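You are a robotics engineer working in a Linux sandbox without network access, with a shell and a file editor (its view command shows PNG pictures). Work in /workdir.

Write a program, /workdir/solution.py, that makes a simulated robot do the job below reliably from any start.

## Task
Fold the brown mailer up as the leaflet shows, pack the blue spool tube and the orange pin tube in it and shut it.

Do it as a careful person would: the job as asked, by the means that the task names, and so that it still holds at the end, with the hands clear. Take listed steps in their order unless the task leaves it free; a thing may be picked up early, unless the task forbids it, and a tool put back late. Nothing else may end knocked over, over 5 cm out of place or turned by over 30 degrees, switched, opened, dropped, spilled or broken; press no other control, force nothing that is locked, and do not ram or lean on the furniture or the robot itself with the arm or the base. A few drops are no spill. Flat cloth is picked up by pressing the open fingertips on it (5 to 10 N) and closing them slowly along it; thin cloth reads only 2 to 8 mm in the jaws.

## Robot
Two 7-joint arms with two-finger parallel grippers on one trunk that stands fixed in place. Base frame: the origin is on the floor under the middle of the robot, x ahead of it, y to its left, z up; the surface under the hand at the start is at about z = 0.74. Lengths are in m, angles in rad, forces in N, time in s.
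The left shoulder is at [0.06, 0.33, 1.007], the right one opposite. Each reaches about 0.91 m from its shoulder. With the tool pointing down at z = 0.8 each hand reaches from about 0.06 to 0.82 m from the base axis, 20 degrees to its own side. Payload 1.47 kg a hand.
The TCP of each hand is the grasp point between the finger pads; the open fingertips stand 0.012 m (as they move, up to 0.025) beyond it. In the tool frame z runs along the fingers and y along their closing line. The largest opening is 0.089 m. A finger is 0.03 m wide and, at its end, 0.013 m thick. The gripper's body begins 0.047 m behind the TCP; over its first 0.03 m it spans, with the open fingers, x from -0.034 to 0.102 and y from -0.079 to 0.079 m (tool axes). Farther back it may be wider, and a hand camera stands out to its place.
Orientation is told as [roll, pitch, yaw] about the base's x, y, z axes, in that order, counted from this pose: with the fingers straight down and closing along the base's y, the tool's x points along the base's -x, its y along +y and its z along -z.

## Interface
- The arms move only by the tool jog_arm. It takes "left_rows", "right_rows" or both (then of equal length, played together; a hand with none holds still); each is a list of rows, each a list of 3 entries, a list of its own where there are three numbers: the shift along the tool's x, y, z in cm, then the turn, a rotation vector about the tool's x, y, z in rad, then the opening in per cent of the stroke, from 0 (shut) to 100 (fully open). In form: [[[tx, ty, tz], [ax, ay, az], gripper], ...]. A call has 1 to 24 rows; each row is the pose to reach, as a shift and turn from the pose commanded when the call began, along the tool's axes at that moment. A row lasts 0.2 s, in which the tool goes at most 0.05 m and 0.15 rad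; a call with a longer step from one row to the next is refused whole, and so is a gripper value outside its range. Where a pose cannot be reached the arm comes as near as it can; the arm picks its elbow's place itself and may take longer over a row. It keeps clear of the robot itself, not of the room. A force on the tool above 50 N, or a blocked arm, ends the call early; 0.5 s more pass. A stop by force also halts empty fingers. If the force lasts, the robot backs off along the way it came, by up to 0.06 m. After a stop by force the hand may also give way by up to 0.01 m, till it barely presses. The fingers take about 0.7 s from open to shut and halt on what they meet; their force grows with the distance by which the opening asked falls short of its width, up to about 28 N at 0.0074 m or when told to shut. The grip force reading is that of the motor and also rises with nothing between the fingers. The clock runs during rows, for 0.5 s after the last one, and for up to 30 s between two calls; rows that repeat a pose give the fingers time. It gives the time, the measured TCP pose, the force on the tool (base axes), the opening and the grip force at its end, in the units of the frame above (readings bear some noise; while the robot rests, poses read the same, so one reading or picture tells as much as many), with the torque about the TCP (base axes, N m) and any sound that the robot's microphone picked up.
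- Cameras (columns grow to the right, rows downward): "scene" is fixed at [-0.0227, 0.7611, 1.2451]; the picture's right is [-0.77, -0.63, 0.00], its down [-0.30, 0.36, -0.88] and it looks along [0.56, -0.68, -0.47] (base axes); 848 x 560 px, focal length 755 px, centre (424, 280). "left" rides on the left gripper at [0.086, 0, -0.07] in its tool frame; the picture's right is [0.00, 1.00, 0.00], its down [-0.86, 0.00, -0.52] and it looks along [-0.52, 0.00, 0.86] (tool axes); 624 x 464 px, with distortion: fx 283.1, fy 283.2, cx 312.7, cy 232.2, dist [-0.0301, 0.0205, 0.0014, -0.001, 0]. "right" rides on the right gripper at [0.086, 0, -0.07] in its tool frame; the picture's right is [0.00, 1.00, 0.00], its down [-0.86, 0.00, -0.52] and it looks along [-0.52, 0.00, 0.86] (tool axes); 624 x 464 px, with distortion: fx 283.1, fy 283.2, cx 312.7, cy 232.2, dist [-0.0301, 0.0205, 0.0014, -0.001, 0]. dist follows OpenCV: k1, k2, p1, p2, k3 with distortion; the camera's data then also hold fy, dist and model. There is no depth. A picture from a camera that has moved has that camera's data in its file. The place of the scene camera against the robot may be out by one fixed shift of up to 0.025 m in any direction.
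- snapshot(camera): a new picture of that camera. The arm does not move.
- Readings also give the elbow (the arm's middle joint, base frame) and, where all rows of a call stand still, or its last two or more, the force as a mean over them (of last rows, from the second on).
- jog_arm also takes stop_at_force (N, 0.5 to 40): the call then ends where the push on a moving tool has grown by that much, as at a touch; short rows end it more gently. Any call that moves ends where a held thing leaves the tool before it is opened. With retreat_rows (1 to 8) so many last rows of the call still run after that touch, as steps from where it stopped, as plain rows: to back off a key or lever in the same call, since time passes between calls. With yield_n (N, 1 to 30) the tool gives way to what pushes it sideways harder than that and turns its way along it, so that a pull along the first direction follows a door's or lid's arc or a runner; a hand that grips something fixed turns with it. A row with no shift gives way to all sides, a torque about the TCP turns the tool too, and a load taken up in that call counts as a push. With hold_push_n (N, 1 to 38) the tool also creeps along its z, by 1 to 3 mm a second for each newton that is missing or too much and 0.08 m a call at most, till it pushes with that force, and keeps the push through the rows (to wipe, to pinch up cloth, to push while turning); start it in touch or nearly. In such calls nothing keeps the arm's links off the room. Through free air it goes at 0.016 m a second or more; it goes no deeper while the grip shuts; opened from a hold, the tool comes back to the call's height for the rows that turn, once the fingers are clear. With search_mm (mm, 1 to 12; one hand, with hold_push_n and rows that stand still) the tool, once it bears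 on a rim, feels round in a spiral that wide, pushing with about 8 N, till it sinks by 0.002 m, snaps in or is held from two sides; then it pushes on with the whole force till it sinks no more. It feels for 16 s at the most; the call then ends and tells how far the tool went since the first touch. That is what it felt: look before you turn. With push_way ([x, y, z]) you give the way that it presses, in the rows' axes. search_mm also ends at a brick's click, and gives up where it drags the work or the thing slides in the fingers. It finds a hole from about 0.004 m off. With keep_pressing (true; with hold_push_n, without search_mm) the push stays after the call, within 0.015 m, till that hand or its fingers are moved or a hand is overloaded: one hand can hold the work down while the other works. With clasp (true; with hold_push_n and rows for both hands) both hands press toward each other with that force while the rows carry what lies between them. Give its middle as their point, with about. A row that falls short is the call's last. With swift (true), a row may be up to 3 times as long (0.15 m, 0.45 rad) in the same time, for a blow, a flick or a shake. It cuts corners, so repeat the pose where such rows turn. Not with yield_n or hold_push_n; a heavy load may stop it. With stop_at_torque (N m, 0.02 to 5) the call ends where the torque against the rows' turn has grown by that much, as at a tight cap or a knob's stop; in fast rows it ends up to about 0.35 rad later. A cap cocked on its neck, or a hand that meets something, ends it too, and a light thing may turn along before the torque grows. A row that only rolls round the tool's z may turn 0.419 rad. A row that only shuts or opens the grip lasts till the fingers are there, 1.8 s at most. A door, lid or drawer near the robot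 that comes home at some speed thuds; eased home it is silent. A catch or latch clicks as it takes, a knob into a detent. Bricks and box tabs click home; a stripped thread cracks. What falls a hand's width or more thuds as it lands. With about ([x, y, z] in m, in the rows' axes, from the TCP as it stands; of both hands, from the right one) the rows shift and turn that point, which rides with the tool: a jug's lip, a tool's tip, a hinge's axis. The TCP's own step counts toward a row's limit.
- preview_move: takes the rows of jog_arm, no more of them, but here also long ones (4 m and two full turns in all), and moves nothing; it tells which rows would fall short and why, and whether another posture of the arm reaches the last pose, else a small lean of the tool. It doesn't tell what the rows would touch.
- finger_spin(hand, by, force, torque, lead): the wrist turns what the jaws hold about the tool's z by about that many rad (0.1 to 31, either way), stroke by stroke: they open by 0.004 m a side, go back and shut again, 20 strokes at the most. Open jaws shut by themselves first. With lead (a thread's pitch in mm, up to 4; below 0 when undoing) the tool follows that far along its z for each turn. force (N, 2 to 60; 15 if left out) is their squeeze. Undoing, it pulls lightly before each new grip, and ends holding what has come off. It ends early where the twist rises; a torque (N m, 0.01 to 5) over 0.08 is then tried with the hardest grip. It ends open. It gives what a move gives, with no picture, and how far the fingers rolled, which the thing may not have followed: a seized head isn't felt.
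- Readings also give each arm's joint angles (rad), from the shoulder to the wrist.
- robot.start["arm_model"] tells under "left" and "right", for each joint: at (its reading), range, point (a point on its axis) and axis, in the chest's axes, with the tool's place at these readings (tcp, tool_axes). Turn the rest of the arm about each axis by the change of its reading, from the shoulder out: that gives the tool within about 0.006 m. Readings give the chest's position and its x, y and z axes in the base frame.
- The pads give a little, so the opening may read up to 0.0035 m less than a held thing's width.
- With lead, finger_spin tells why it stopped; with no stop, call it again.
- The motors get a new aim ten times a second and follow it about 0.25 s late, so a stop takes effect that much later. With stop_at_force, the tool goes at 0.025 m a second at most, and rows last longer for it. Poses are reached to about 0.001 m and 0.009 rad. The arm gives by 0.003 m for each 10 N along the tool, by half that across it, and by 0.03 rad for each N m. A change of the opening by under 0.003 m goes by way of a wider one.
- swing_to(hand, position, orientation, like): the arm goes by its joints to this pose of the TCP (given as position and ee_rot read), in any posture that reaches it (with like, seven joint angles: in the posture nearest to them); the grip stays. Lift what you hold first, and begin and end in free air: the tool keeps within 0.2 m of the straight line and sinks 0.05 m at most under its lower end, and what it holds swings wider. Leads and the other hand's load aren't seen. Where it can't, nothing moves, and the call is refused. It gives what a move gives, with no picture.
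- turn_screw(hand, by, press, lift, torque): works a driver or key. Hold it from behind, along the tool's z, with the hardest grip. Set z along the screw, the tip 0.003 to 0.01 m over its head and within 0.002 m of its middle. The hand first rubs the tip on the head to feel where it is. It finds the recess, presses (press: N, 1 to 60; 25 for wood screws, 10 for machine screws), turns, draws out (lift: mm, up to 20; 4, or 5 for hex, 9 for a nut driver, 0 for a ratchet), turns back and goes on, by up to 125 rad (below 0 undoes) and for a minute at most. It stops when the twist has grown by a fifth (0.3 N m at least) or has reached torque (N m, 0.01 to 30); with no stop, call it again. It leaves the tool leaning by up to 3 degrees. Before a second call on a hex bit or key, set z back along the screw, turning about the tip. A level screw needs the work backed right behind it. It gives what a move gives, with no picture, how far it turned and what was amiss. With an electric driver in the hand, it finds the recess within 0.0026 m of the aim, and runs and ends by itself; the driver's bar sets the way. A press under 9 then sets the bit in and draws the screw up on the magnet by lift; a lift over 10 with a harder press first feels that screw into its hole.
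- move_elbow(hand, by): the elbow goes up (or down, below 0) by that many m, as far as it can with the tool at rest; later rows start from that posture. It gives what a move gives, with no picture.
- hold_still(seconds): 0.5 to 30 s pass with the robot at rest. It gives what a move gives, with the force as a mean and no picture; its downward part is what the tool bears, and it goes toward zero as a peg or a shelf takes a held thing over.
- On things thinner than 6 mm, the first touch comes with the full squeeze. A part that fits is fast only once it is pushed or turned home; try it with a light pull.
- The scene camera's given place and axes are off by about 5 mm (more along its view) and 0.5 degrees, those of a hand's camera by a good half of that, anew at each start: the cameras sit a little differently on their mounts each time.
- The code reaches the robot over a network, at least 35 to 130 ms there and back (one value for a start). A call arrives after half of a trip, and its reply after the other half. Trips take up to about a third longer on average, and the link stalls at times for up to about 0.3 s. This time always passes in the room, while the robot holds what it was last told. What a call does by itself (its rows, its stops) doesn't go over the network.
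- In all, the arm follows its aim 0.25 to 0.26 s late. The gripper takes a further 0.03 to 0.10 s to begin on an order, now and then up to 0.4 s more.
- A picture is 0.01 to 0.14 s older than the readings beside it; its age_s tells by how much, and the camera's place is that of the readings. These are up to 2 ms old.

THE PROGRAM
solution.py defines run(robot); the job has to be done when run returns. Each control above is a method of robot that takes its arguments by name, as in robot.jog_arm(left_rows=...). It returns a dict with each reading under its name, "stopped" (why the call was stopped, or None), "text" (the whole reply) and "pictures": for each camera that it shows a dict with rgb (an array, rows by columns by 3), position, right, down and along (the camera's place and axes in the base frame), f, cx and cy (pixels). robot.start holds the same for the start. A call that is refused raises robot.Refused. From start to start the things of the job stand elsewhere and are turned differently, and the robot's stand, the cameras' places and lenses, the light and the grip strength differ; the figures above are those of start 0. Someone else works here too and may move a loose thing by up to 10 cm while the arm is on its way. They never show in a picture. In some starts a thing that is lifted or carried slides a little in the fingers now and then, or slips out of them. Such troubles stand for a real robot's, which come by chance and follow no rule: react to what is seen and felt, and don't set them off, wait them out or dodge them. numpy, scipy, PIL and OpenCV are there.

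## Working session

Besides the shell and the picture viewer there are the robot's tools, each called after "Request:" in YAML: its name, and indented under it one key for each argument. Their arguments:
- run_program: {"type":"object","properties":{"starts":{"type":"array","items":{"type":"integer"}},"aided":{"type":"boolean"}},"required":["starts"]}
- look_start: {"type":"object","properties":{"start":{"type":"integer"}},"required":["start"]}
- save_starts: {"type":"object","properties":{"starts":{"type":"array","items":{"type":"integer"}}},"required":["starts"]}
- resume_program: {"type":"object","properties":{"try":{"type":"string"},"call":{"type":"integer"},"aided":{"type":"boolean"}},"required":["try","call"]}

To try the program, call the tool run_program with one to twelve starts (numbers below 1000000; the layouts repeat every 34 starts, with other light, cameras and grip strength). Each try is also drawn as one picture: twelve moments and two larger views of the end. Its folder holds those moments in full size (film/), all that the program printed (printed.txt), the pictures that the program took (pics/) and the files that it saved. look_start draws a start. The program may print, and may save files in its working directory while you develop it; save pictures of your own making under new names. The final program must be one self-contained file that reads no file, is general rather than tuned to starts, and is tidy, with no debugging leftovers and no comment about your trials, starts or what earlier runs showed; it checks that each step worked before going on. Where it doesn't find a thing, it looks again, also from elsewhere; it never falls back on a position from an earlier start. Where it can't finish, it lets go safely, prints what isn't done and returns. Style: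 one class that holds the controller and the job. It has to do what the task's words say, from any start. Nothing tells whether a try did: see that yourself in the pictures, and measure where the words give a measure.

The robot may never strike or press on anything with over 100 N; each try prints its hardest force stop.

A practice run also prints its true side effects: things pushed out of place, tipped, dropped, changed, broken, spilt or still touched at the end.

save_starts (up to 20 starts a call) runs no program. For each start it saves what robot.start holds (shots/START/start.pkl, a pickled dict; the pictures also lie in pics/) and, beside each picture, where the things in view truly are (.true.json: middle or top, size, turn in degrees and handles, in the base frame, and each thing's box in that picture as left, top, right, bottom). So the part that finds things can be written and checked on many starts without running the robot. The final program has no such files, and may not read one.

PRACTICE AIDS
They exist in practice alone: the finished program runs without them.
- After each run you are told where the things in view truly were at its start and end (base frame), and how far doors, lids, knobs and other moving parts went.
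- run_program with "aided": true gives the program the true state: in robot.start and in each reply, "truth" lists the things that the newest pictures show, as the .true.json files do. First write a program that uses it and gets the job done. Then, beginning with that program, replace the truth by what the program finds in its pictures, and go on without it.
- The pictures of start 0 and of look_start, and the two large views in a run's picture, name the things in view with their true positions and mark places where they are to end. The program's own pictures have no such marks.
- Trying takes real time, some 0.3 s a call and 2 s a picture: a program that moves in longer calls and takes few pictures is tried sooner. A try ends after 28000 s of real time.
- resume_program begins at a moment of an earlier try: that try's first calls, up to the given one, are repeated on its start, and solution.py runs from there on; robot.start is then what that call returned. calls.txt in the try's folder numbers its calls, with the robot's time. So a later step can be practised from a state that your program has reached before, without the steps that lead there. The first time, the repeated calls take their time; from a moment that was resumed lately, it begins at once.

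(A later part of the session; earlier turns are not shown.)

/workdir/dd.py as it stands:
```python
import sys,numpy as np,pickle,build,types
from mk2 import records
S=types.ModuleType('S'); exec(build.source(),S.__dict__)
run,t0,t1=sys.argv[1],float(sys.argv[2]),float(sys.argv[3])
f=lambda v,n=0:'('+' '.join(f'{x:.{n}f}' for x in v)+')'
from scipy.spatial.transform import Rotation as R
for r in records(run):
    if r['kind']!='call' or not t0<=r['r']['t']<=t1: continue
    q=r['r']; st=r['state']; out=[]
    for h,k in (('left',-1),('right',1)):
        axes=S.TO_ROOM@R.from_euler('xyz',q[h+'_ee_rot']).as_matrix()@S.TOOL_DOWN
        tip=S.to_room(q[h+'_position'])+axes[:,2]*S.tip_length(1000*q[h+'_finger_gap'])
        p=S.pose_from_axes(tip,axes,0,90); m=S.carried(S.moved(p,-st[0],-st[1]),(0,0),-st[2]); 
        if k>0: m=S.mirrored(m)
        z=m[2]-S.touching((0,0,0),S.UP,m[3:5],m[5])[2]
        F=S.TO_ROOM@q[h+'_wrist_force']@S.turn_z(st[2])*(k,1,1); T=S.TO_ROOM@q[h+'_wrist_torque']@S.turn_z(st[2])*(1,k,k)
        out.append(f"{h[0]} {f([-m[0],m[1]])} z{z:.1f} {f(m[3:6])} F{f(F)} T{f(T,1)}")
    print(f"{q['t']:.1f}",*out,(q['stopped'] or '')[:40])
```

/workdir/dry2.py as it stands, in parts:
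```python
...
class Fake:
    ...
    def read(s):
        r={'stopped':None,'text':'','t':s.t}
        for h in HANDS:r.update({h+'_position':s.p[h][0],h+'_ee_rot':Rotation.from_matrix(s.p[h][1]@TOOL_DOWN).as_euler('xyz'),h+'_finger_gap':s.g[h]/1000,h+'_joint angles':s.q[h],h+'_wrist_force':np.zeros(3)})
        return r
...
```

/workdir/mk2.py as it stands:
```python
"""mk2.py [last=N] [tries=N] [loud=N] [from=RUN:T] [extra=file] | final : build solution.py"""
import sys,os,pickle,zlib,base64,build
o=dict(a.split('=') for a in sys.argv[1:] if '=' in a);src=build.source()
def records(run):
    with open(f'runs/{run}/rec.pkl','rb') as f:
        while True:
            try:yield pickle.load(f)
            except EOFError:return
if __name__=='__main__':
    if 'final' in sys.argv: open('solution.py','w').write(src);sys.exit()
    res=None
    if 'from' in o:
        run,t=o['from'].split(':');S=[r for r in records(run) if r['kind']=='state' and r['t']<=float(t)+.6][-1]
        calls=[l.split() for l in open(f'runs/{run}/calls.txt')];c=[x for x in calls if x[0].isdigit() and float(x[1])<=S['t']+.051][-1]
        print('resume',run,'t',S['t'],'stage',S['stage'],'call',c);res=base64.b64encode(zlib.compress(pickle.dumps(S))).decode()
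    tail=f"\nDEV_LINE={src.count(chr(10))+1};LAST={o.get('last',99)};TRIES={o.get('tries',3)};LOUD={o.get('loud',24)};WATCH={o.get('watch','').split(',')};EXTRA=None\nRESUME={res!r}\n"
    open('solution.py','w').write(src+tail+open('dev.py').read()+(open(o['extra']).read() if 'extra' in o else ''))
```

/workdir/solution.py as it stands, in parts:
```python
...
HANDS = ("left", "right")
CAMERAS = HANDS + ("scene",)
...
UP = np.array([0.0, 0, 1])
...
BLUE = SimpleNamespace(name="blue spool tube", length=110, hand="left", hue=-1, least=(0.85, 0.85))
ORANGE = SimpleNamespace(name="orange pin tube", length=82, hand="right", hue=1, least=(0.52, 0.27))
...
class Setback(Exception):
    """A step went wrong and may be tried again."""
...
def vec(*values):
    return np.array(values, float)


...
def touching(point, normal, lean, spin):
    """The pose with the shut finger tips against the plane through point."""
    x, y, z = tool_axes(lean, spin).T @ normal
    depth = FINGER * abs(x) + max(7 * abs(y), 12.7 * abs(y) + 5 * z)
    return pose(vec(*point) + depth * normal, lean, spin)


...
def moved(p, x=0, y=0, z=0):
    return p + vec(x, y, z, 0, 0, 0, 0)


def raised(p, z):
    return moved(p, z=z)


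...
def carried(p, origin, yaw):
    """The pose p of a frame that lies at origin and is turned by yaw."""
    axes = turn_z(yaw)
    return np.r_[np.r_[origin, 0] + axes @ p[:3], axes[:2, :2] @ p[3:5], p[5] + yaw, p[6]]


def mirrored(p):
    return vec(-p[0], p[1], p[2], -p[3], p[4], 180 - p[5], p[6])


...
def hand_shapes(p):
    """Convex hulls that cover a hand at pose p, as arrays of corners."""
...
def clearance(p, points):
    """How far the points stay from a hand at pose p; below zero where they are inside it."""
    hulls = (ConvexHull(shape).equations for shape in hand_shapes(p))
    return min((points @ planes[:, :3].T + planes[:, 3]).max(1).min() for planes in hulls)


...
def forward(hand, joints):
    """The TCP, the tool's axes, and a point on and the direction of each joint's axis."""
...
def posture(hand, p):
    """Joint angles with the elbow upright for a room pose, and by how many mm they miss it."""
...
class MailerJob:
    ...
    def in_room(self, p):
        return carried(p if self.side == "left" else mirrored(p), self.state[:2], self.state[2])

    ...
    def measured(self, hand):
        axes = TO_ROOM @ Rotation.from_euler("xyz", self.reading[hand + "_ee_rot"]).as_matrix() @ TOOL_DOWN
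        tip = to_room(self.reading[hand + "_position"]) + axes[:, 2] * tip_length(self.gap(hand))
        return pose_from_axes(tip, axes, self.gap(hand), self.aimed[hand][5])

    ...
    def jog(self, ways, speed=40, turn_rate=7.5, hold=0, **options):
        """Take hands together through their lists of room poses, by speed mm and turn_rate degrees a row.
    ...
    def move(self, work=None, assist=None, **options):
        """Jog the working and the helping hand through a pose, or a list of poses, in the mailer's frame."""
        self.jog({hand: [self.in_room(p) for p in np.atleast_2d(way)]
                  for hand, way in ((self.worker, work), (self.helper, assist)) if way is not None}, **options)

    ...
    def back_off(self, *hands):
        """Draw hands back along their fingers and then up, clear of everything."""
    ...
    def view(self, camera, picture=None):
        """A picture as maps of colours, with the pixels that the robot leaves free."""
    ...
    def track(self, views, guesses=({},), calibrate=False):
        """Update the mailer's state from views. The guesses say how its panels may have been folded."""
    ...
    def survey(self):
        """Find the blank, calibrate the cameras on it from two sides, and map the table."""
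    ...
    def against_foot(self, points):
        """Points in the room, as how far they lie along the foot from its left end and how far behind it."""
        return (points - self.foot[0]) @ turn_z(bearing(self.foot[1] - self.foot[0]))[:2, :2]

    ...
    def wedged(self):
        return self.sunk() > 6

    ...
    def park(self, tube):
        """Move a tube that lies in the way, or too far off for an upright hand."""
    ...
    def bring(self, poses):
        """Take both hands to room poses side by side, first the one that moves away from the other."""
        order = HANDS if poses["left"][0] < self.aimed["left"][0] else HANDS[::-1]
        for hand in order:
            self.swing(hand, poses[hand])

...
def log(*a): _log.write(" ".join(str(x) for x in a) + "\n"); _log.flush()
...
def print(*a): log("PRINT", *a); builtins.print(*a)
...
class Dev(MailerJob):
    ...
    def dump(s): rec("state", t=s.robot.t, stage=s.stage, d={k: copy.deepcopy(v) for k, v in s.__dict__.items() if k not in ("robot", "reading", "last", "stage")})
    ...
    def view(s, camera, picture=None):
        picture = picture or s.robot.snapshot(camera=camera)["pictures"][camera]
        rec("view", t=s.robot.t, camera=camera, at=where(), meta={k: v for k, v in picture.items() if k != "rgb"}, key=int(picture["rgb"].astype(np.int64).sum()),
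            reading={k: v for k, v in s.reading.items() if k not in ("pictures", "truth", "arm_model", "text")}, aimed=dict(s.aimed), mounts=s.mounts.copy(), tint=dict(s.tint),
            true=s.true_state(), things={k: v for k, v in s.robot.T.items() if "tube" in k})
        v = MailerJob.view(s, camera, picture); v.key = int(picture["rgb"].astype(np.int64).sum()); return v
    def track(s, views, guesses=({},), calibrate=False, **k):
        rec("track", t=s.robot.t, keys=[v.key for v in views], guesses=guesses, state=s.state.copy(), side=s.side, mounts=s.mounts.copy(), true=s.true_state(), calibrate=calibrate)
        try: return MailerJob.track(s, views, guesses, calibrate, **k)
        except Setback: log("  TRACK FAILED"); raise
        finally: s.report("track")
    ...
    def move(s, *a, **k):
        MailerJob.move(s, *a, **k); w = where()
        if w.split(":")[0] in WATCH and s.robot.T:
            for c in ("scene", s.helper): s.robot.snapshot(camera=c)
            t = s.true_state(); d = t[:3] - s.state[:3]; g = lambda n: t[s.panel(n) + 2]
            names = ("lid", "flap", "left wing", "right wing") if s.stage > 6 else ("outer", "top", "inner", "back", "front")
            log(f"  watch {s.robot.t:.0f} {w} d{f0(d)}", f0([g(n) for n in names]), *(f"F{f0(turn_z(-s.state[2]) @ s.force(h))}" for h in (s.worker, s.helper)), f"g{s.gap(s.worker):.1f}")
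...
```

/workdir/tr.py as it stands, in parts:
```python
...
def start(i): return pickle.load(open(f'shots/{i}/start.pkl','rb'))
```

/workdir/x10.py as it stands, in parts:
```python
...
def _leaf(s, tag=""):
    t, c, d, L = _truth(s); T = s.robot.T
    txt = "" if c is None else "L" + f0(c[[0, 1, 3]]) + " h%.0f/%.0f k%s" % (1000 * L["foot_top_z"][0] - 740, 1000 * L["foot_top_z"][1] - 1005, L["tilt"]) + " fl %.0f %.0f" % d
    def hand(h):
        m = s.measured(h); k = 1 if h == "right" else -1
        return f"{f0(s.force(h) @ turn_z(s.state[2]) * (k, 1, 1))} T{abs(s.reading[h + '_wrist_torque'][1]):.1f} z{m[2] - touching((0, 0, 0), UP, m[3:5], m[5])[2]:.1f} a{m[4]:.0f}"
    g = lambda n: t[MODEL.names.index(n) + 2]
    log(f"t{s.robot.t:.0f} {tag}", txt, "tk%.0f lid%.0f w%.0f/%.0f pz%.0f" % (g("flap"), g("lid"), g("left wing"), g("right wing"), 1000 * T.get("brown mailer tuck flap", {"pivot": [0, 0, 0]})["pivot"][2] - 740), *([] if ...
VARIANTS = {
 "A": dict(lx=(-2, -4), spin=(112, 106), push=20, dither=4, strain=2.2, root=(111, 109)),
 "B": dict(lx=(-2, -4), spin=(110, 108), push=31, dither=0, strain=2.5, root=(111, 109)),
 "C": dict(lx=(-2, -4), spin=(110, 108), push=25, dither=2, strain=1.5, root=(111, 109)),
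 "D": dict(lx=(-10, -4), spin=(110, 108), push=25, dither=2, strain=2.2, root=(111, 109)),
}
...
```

```bash
cd /workdir; python3 dd.py 076_start22 125 150 | cut -c1-175 | head -14; echo; python3 dd.py 076_start0 142 156 | cut -c1-200; grep -h SUNK runs/076_start0/log.txt | tail -1; echo;  python3 dd.py 076_start124 118 142 | cut -c1-175 | tail -15
```

```text
125.3 l (146 165) z110.0 (9 -28 109) F(-0 0 1) T(-0.0 0.0 0.0) r (146 164) z109.8 (9 -28 109) F(-0 0 0) T(0.0 0.0 -0.0) 
127.6 l (146 194) z19.1 (9 -28 109) F(0 -1 -0) T(0.0 -0.0 -0.0) r (145 193) z20.3 (9 -28 109) F(0 -0 -0) T(-0.0 -0.0 0.0) 
129.4 l (145 195) z0.5 (9 -28 109) F(-1 -4 9) T(-0.2 -0.0 -0.1) r (145 195) z0.2 (9 -28 109) F(3 -2 9) T(-0.1 -0.1 0.0) 
130.4 l (145 195) z0.5 (9 -28 109) F(1 -4 9) T(-0.1 -0.0 -0.0) r (145 195) z0.2 (9 -28 109) F(3 -3 8) T(-0.1 -0.1 0.0) 
131.5 l (146 197) z0.6 (9 -28 109) F(-1 -5 9) T(-0.2 -0.0 -0.0) r (145 196) z0.4 (9 -28 109) F(1 -5 9) T(-0.1 -0.0 -0.0) 
132.5 l (146 202) z0.4 (9 -28 109) F(-0 -5 12) T(-0.2 -0.0 -0.1) r (144 200) z0.2 (9 -28 109) F(1 -7 12) T(-0.2 -0.0 0.0) 
133.4 l (146 207) z0.3 (9 -28 109) F(0 -7 13) T(-0.2 -0.0 -0.0) r (144 206) z0.3 (8 -28 109) F(-1 -7 13) T(-0.2 0.0 -0.0) 
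134.4 l (146 208) z0.3 (9 -28 109) F(1 -9 16) T(-0.3 -0.1 -0.0) r (144 208) z0.2 (8 -28 109) F(1 -10 16) T(-0.3 -0.0 -0.0) 
135.4 l (145 211) z0.4 (10 -28 109) F(4 -8 17) T(-0.2 -0.1 -0.0) r (143 211) z0.6 (8 -28 109) F(2 -8 17) T(-0.2 -0.1 -0.1) 
136.4 l (142 212) z0.5 (10 -29 109) F(6 -4 14) T(-0.1 -0.2 -0.0) r (142 213) z0.4 (9 -28 109) F(4 -8 16) T(-0.3 -0.2 -0.0) 
137.4 l (137 213) z0.5 (10 -29 109) F(7 1 11) T(-0.0 -0.2 -0.0) r (140 214) z0.4 (9 -28 109) F(8 -5 20) T(-0.2 -0.3 -0.0) 
138.4 l (135 213) z0.4 (10 -29 109) F(8 -1 17) T(-0.1 -0.3 -0.0) r (136 215) z0.4 (9 -28 109) F(8 -2 16) T(-0.1 -0.3 0.0) 
139.4 l (131 213) z0.5 (10 -29 109) F(9 -2 18) T(-0.1 -0.3 0.0) r (131 216) z0.3 (9 -29 109) F(8 1 16) T(0.0 -0.2 -0.0) 
140.4 l (126 215) z0.4 (10 -29 110) F(8 0 18) T(0.0 -0.3 -0.0) r (128 216) z0.4 (9 -29 110) F(8 2 18) T(0.1 -0.3 -0.1) 

143.0 l (111 200) z0.0 (-2 -11 110) F(6 13 26) T(0.8 -0.1 -0.0) r (110 201) z-0.2 (-3 -10 110) F(7 12 25) T(0.7 -0.2 -0.1) 
144.2 l (110 199) z-0.1 (-2 -10 110) F(7 12 30) T(0.9 -0.1 -0.1) r (110 198) z-0.0 (-3 -10 110) F(7 10 30) T(0.8 -0.2 -0.1) 
146.0 l (111 198) z0.8 (-2 -10 110) F(1 1 1) T(0.8 -0.3 0.1) r (109 197) z1.2 (-3 -10 110) F(2 -2 4) T(0.7 -0.2 -0.0) stopped in row 2 (left hand): the arm wa
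147.6 l (109 181) z24.3 (-3 -9 110) F(0 0 1) T(-0.0 0.1 -0.0) r (109 180) z25.4 (-3 -9 110) F(1 -0 0) T(0.0 0.0 0.0) 
149.8 l (111 170) z92.7 (-3 -9 110) F(-0 0 1) T(0.0 -0.0 -0.0) r (109 180) z25.3 (-3 -9 110) F(0 -0 1) T(-0.0 0.0 0.0) 
150.8 l (112 170) z145.2 (-3 -9 110) F(0 -0 -0) T(-0.0 -0.0 0.0) r (109 180) z25.3 (-3 -9 110) F(0 0 -1) T(0.0 -0.0 0.0) 
153.8 l (112 170) z145.3 (-3 -9 110) F(1 0 -0) T(-0.0 -0.0 -0.0) r (113 171) z93.4 (-3 -9 110) F(1 -0 0) T(0.0 -0.0 -0.0) 
154.9 l (112 171) z145.3 (-3 -9 110) F(0 1 -0) T(0.0 -0.0 0.1) r (113 170) z146.0 (-3 -9 110) F(-0 -0 0) T(-0.0 0.0 -0.1) 
t219 SUNK 32  tknan lidnan w-0/-2 pz4

127.6 l (146 198) z0.3 (9 -28 109) F(1 -2 7) T(-0.1 -0.0 0.0) r (146 198) z0.4 (9 -28 109) F(2 -2 10) T(-0.1 -0.1 -0.1) 
128.5 l (146 198) z0.3 (9 -28 109) F(0 -2 7) T(-0.1 -0.1 -0.0) r (146 198) z0.4 (9 -28 109) F(2 -1 8) T(-0.0 -0.1 0.0) 
129.5 l (146 199) z0.6 (9 -28 109) F(2 -6 12) T(-0.2 -0.0 0.0) r (146 198) z0.3 (9 -28 109) F(2 -5 9) T(-0.2 -0.1 0.0) 
130.5 l (145 204) z0.4 (9 -28 109) F(1 -6 11) T(-0.2 -0.1 -0.0) r (144 202) z0.3 (9 -28 109) F(2 -8 13) T(-0.2 -0.1 0.0) 
131.4 l (146 209) z0.3 (9 -28 109) F(0 -8 14) T(-0.3 -0.0 -0.0) r (144 208) z0.3 (9 -28 109) F(-1 -8 12) T(-0.2 -0.0 -0.1) 
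132.4 l (145 211) z0.5 (9 -28 109) F(1 -8 15) T(-0.2 -0.1 -0.1) r (143 210) z0.4 (9 -28 109) F(2 -9 14) T(-0.2 -0.1 0.0) 
133.4 l (145 212) z0.6 (10 -28 109) F(3 -9 16) T(-0.2 -0.1 -0.0) r (142 213) z0.3 (9 -28 109) F(4 -9 17) T(-0.2 -0.1 -0.0) 
134.3 l (143 214) z0.6 (10 -28 110) F(6 -6 16) T(-0.2 -0.2 -0.0) r (142 214) z0.4 (9 -28 109) F(6 -8 20) T(-0.3 -0.2 -0.0) 
135.3 l (137 216) z0.4 (10 -28 110) F(7 -3 15) T(-0.1 -0.2 -0.0) r (139 217) z0.3 (9 -28 109) F(8 -5 15) T(-0.2 -0.3 -0.1) 
136.3 l (134 216) z0.4 (10 -29 110) F(8 -1 16) T(-0.0 -0.3 -0.0) r (137 218) z0.4 (9 -29 109) F(9 -3 16) T(-0.1 -0.3 0.0) 
137.2 l (131 216) z0.4 (10 -29 110) F(7 -0 15) T(0.0 -0.2 0.0) r (132 218) z0.2 (10 -29 110) F(8 1 15) T(-0.0 -0.3 0.0) 
138.2 l (127 216) z0.5 (10 -29 110) F(8 1 15) T(0.1 -0.2 -0.1) r (128 218) z0.4 (10 -29 110) F(10 1 18) T(0.0 -0.3 0.1) 
139.3 l (123 218) z0.4 (10 -29 110) F(8 3 16) T(0.3 -0.2 -0.1) r (123 219) z0.4 (10 -29 110) F(7 5 12) T(0.2 -0.2 -0.1) 
140.2 l (120 218) z0.4 (10 -30 110) F(6 3 14) T(0.1 0.0 -0.1) r (120 219) z0.5 (9 -29 110) F(6 6 15) T(0.1 -0.1 -0.1) 
141.4 l (117 217) z0.5 (8 -28 110) F(6 1 18) T(0.2 -0.2 -0.0) r (118 217) z0.5 (7 -28 110) F(5 5 19) T(0.2 -0.1 0.0) 
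```

```bash
cd /workdir; python3 dd.py 076_start22 141 146 | cut -c1-175 | head -4; grep -v "^t[0-9]" runs/076_start0/log.txt | tail -6 | cut -c1-200; ls runs/076_start0/pics | tail -32 | grep png | tr '\n' ' '; cat mont.py | head -20
```

```text
141.4 l (121 215) z0.3 (10 -29 110) F(10 -5 29) T(1.0 -0.0 -0.2) r (123 215) z0.3 (9 -29 110) F(4 8 11) T(0.1 -0.2 -0.1) 
142.3 l (119 214) z1.0 (9 -29 109) F(2 -1 11) T(-0.3 0.1 0.0) r (120 214) z0.5 (9 -29 110) F(5 3 14) T(0.1 -0.1 -0.1) 
143.8 l (120 215) z2.4 (9 -29 110) F(0 -2 6) T(-0.1 0.0 0.0) r (119 216) z2.9 (8 -28 110) F(1 1 4) T(0.2 -0.0 0.0) 
145.6 l (119 206) z38.3 (9 -30 110) F(0 0 0) T(0.0 -0.0 0.0) r (124 209) z39.5 (8 -30 111) F(0 1 -0) T(0.0 -0.0 0.0) 
  survey 219 (-96.4 463.7 -5.1) err(0.6 -1.3 -0.1) sh0.87
  tube blue 219 lrslrs (-425 430 91 0 0) err(0.2 -1.7 -0.6 -0.0 0.0) 
  tube oran 219 lrslrs (231 653 89 0 0) err(-9.1 -7.5 -1.0 -0.0 0.0) 
  edge 297.5 sides [-670.  485.] home [-40.  375.5   0. ] mounts (-0.8 1.4 -0.8 0.0 0.0 0.0) (0.2 0.9 -1.4 0.0 0.0 0.1) (-13.7 -3.2 5.9 0.0 -0.0 0.1)
PRINT dev B 32.46390222526432
== end t=219 real=388
135_scene.png 139_left.png 140_right.png 141_scene.png 145_left.png 146_right.png 147_scene.png 151_left.png 152_right.png 153_scene.png 156_left.png 157_right.png 158_scene.png 161_left.png 162_right.png 163_scene.png import sys,cv2,numpy as np
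# mont.py cols scale [crop x0,y0,x1,y1|-] files...
cols=int(sys.argv[1]);sc=float(sys.argv[2]);crop=sys.argv[3];fs=sys.argv[4:]
ims=[]
for f in fs:
    a=cv2.imread(f)
    if crop!='-' and a.shape[1]>700:
        x0,y0,x1,y1=map(int,crop.split(','));a=a[y0:y1,x0:x1]
    a=cv2.resize(a,None,fx=sc,fy=sc,interpolation=cv2.INTER_CUBIC if sc>1 else cv2.INTER_AREA)
    a=(255*(a/255.)**0.7).astype('u1')
    cv2.putText(a,f.split('/')[-1][:-4],(3,14),0,0.5,(0,255,255),1);ims.append(a)
h=max(a.shape[0] for a in ims);w=max(a.shape[1] for a in ims)
out=np.zeros((h*((len(ims)+cols-1)//cols),w*cols,3),'u1')
for i,a in enumerate(ims): out[i//cols*h:i//cols*h+a.shape[0],i%cols*w:i%cols*w+a.shape[1]]=a
cv2.imwrite('/workdir/view/m.png',out)
```

```bash
cd /workdir; P=runs/076_start0/pics; ls $P | grep png | tail -24 | head -10 | tr '\n' ' '; python3 mont.py 2 1.0 - $P/161_left.png $P/162_right.png $P/163_scene.png $P/156_left.png
```

```text
114_scene.png 116_scene.png 117_left.png 119_scene.png 121_scene.png 123_scene.png 133_left.png 134_right.png 135_scene.png 139_left.png 
```

View /workdir/view/m.png

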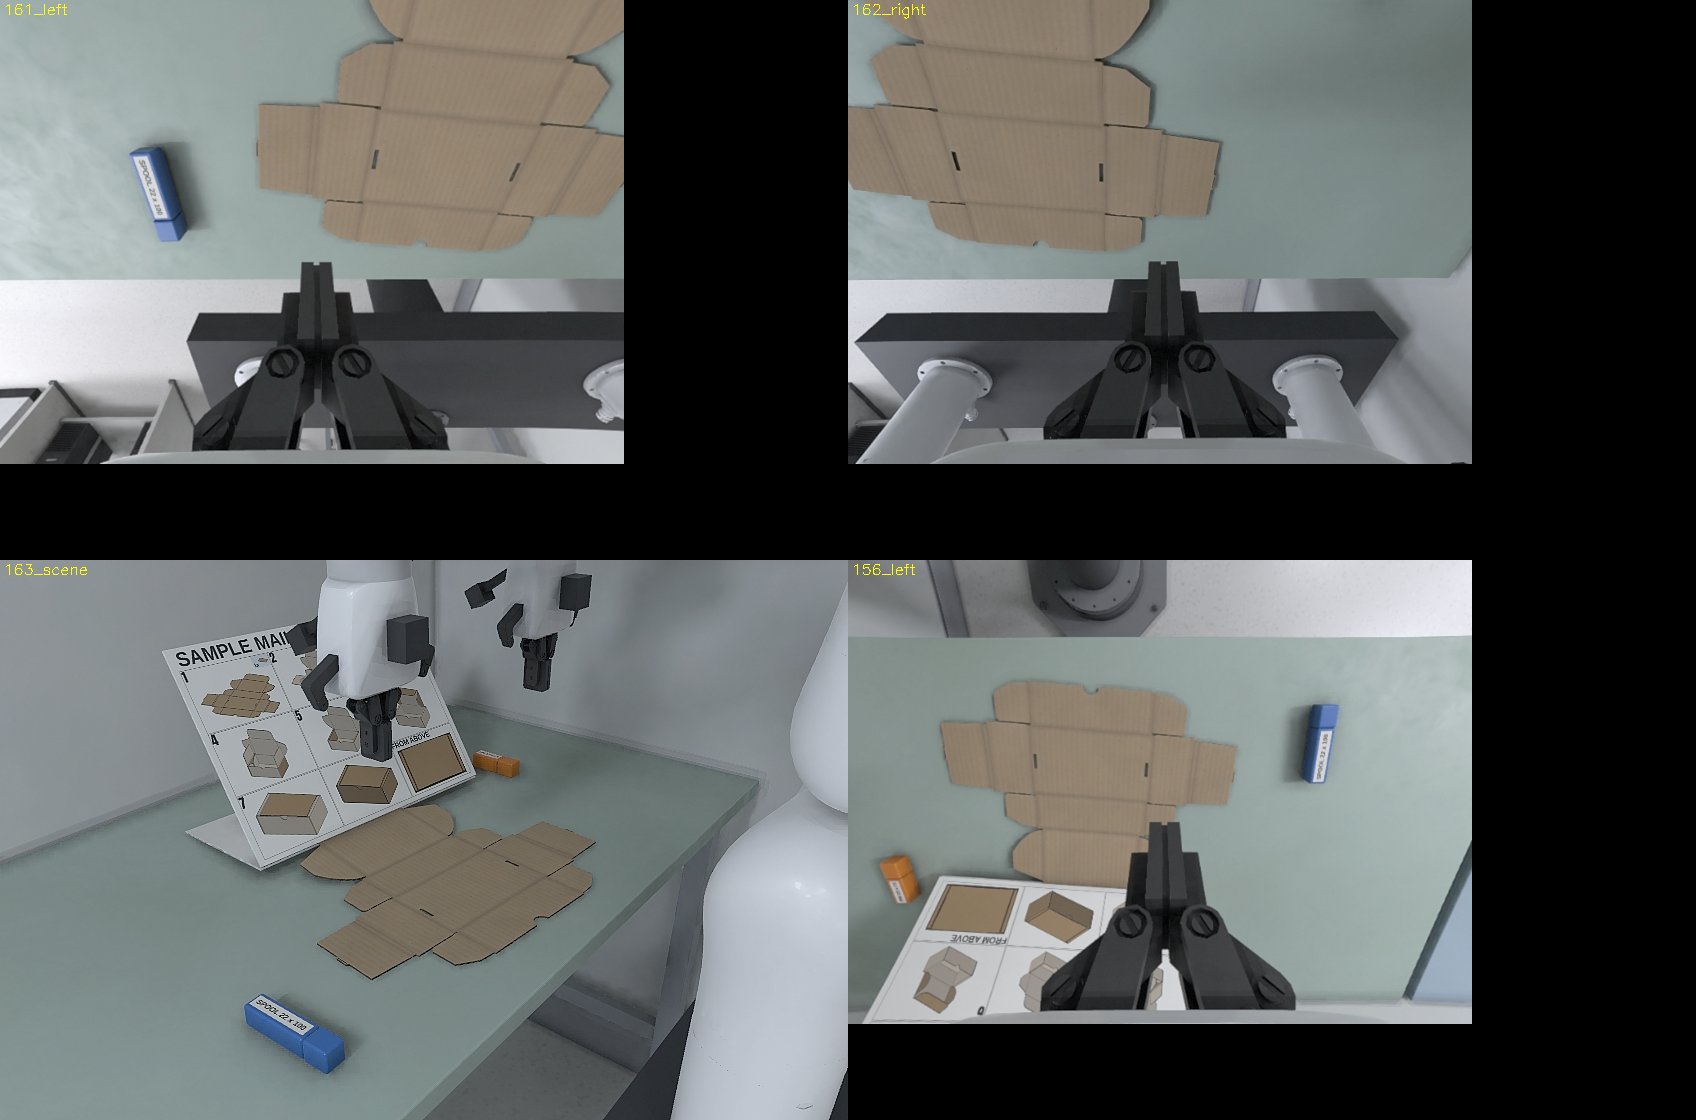

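```bash
cd /workdir
python3 - <<'EOF'
s=open('x10.py').read()
s=s[:s.index('VARIANTS = {')]+'''VARIANTS = [
 dict(name="E", lx=(-10, -4), rows=12, root=109, push=25),
 dict(name="G", lx=(-10, -4), rows=12, root=99, push=25),
 dict(name="F", lx=(-10, -4), rows=6, root=104, push=25),
 dict(name="H", lx=(-14, -7), rows=16, root=104, push=22),
]
def _press(s, goal, push, sideways):
    slack, ways = vec(sideways, 14, 0, 0, 0, 0, 0), {}
    for hand, p in zip(HANDS, map(s.in_room, (goal, mirrored(goal)))):
        ways[hand] = [raised(p + np.clip(s.aimed[hand] + 0.7 * (p - s.measured(hand)) - p, -slack, slack), -push / 1.8)]
    s.jog(ways, speed=8, turn_rate=5, hold=1)
def _look(s, tag):
    for c in ("scene", "left"): s.robot.snapshot(camera=c)
    _leaf(s, tag)
def _pry(s, V, ahead):
    s.side = "left"
    sunk = min(s.sunk(), 47); root = V["root"]
    entry = np.interp(sunk, (25, 40), (125, 146))
    way = np.array([touching((-out, 258 - sunk - before, 0), UP, lean, 109) for out, before, lean in (
        (entry, 17, (9, -28)), (entry, 3, (9, -28)), (120, -3, (9, -28)), (114, ahead - 5, (2, -21)),
        (root, ahead, (V["lx"][0], -12)), (root, ahead + 3, (V["lx"][1], 9)), (root, ahead + 28, (V["lx"][1], 6)))])
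    above = moved(way[0], 0, -30, 110)
    s.bring({"left": s.in_room(above), "right": s.in_room(mirrored(above))})
    s.track([s.view(camera) for camera in CAMERAS])
    s.move(raised(way[0], 20), mirrored(raised(way[0], 20)))
    down = [raised(way[0], height) for height in (7, 7, -6)]
    s.move(down, list(map(mirrored, down)), speed=10, hold=1)
    marks = (0, 3, 12, 19, 24)
    try:
        for progress in range(26):
            goal = vec(*(np.interp(progress, marks, column) for column in way[:5].T))
            _press(s, goal, np.interp(progress, (0, 4, 12, 14, 20, 24), (8, 19, 19, 16, 16, V["push"])), 10)
            if any(p[2] > touching(2.2 * UP, UP, p[3:5], p[5])[2] for p in map(s.measured, HANDS)): raise Setback("lifted")
        _look(s, "wedged")
        progress = 30
        rock = raised(way[5], -V["push"] / 1.8)
        s.move(rock, mirrored(rock), turn_rate=22.5 / V["rows"], hold=1)
        _look(s, "rocked")
        progress = 31
        rock = raised(way[6], -8)
        s.move(rock, mirrored(rock), speed=5, hold=1)
        _look(s, "pulled")
    except Setback as e:
        _look(s, "STOP %d %s" % (progress, str(e)[:48].replace("stopped in ", "")))
    s.jog({hand: [s.measured(hand), moved(s.measured(hand), 0, -15, 25)] for hand in HANDS}, speed=10)
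    s.back_off(*HANDS)
def EXTRA(s):
    first = int(s.robot.start["pictures"]["scene"]["rgb"].astype(np.int64).sum())
    s.survey(); foot = s.foot.copy()
    for tube in (BLUE, ORANGE): s.park(tube)
    for attempt in range(4):
        for _ in range(5):
            before = vec(s.sunk(), s.state[2]); s.survey()
            if not s.wedged() or (abs(before - (s.sunk(), s.state[2])) < (4, 1.5)).all(): break
        back = -s.against_foot(foot.mean(0))[1]
        _leaf(s, "SUNK %.0f back %.0f" % (s.sunk(), back)); s.dump()
        if not s.wedged() or attempt == 3: break
        V = VARIANTS[(first + attempt) % 4]; log("VARIANT", V["name"])
        try: _pry(s, V, np.clip(35 + back, 5, 70))
        except Setback as e: log("SETBACK", e); s.back_off(*HANDS)
    print("dev", attempt, s.sunk())
'''
open('x11.py','w').write(s)
EOF
python3 mk2.py extra=x11.py loud=60; python3 - <<'EOF'
import numpy as np
from solution import *
for name,B in (('0',(-95,462,-4)),('22',(-117,487,-12))):
  for root,lx in ((99,(-10,-4)),(104,(-14,-7))):
    out=[]
    for o,before,lean in ((root,35,(lx[0],-12)),(root,38,(lx[1],9)),(root,8,(lx[1],9))):
        l=touching((-o,211-before,0),UP,lean,109); r=mirrored(l); w=[forward(h,posture(h,carried(p,B[:2],B[2]))[0])[2] for h,p in zip(HANDS,(l,r))]
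        out.append((round(clearance(l,np.concatenate(hand_shapes(r)))),round(np.concatenate(hand_shapes(l))[:,2].min()),[round(1000*np.linalg.norm(w[0][i]-w[1][i])) for i in (5,6)],[round(posture(h,carried(p,B[:2],B[2]))[1]) for h,p in zip(HANDS,(l,r))]))
    print(name,root,out)
EOF
```

```text
0 99 [(50, -1, [314, 258], [0, 0]), (34, 0, [276, 222], [0, 0]), (34, 0, [276, 222], [0, 0])]
0 104 [(70, -2, [336, 292], [0, 0]), (51, -1, [306, 250], [0, 0]), (51, -1, [307, 250], [0, 0])]
22 99 [(50, -1, [318, 258], [0, 0]), (34, 0, [276, 222], [0, 0]), (34, 0, [276, 222], [0, 0])]
22 104 [(70, -2, [346, 292], [0, 0]), (51, -1, [307, 250], [0, 0]), (51, -1, [308, 250], [0, 0])]
```

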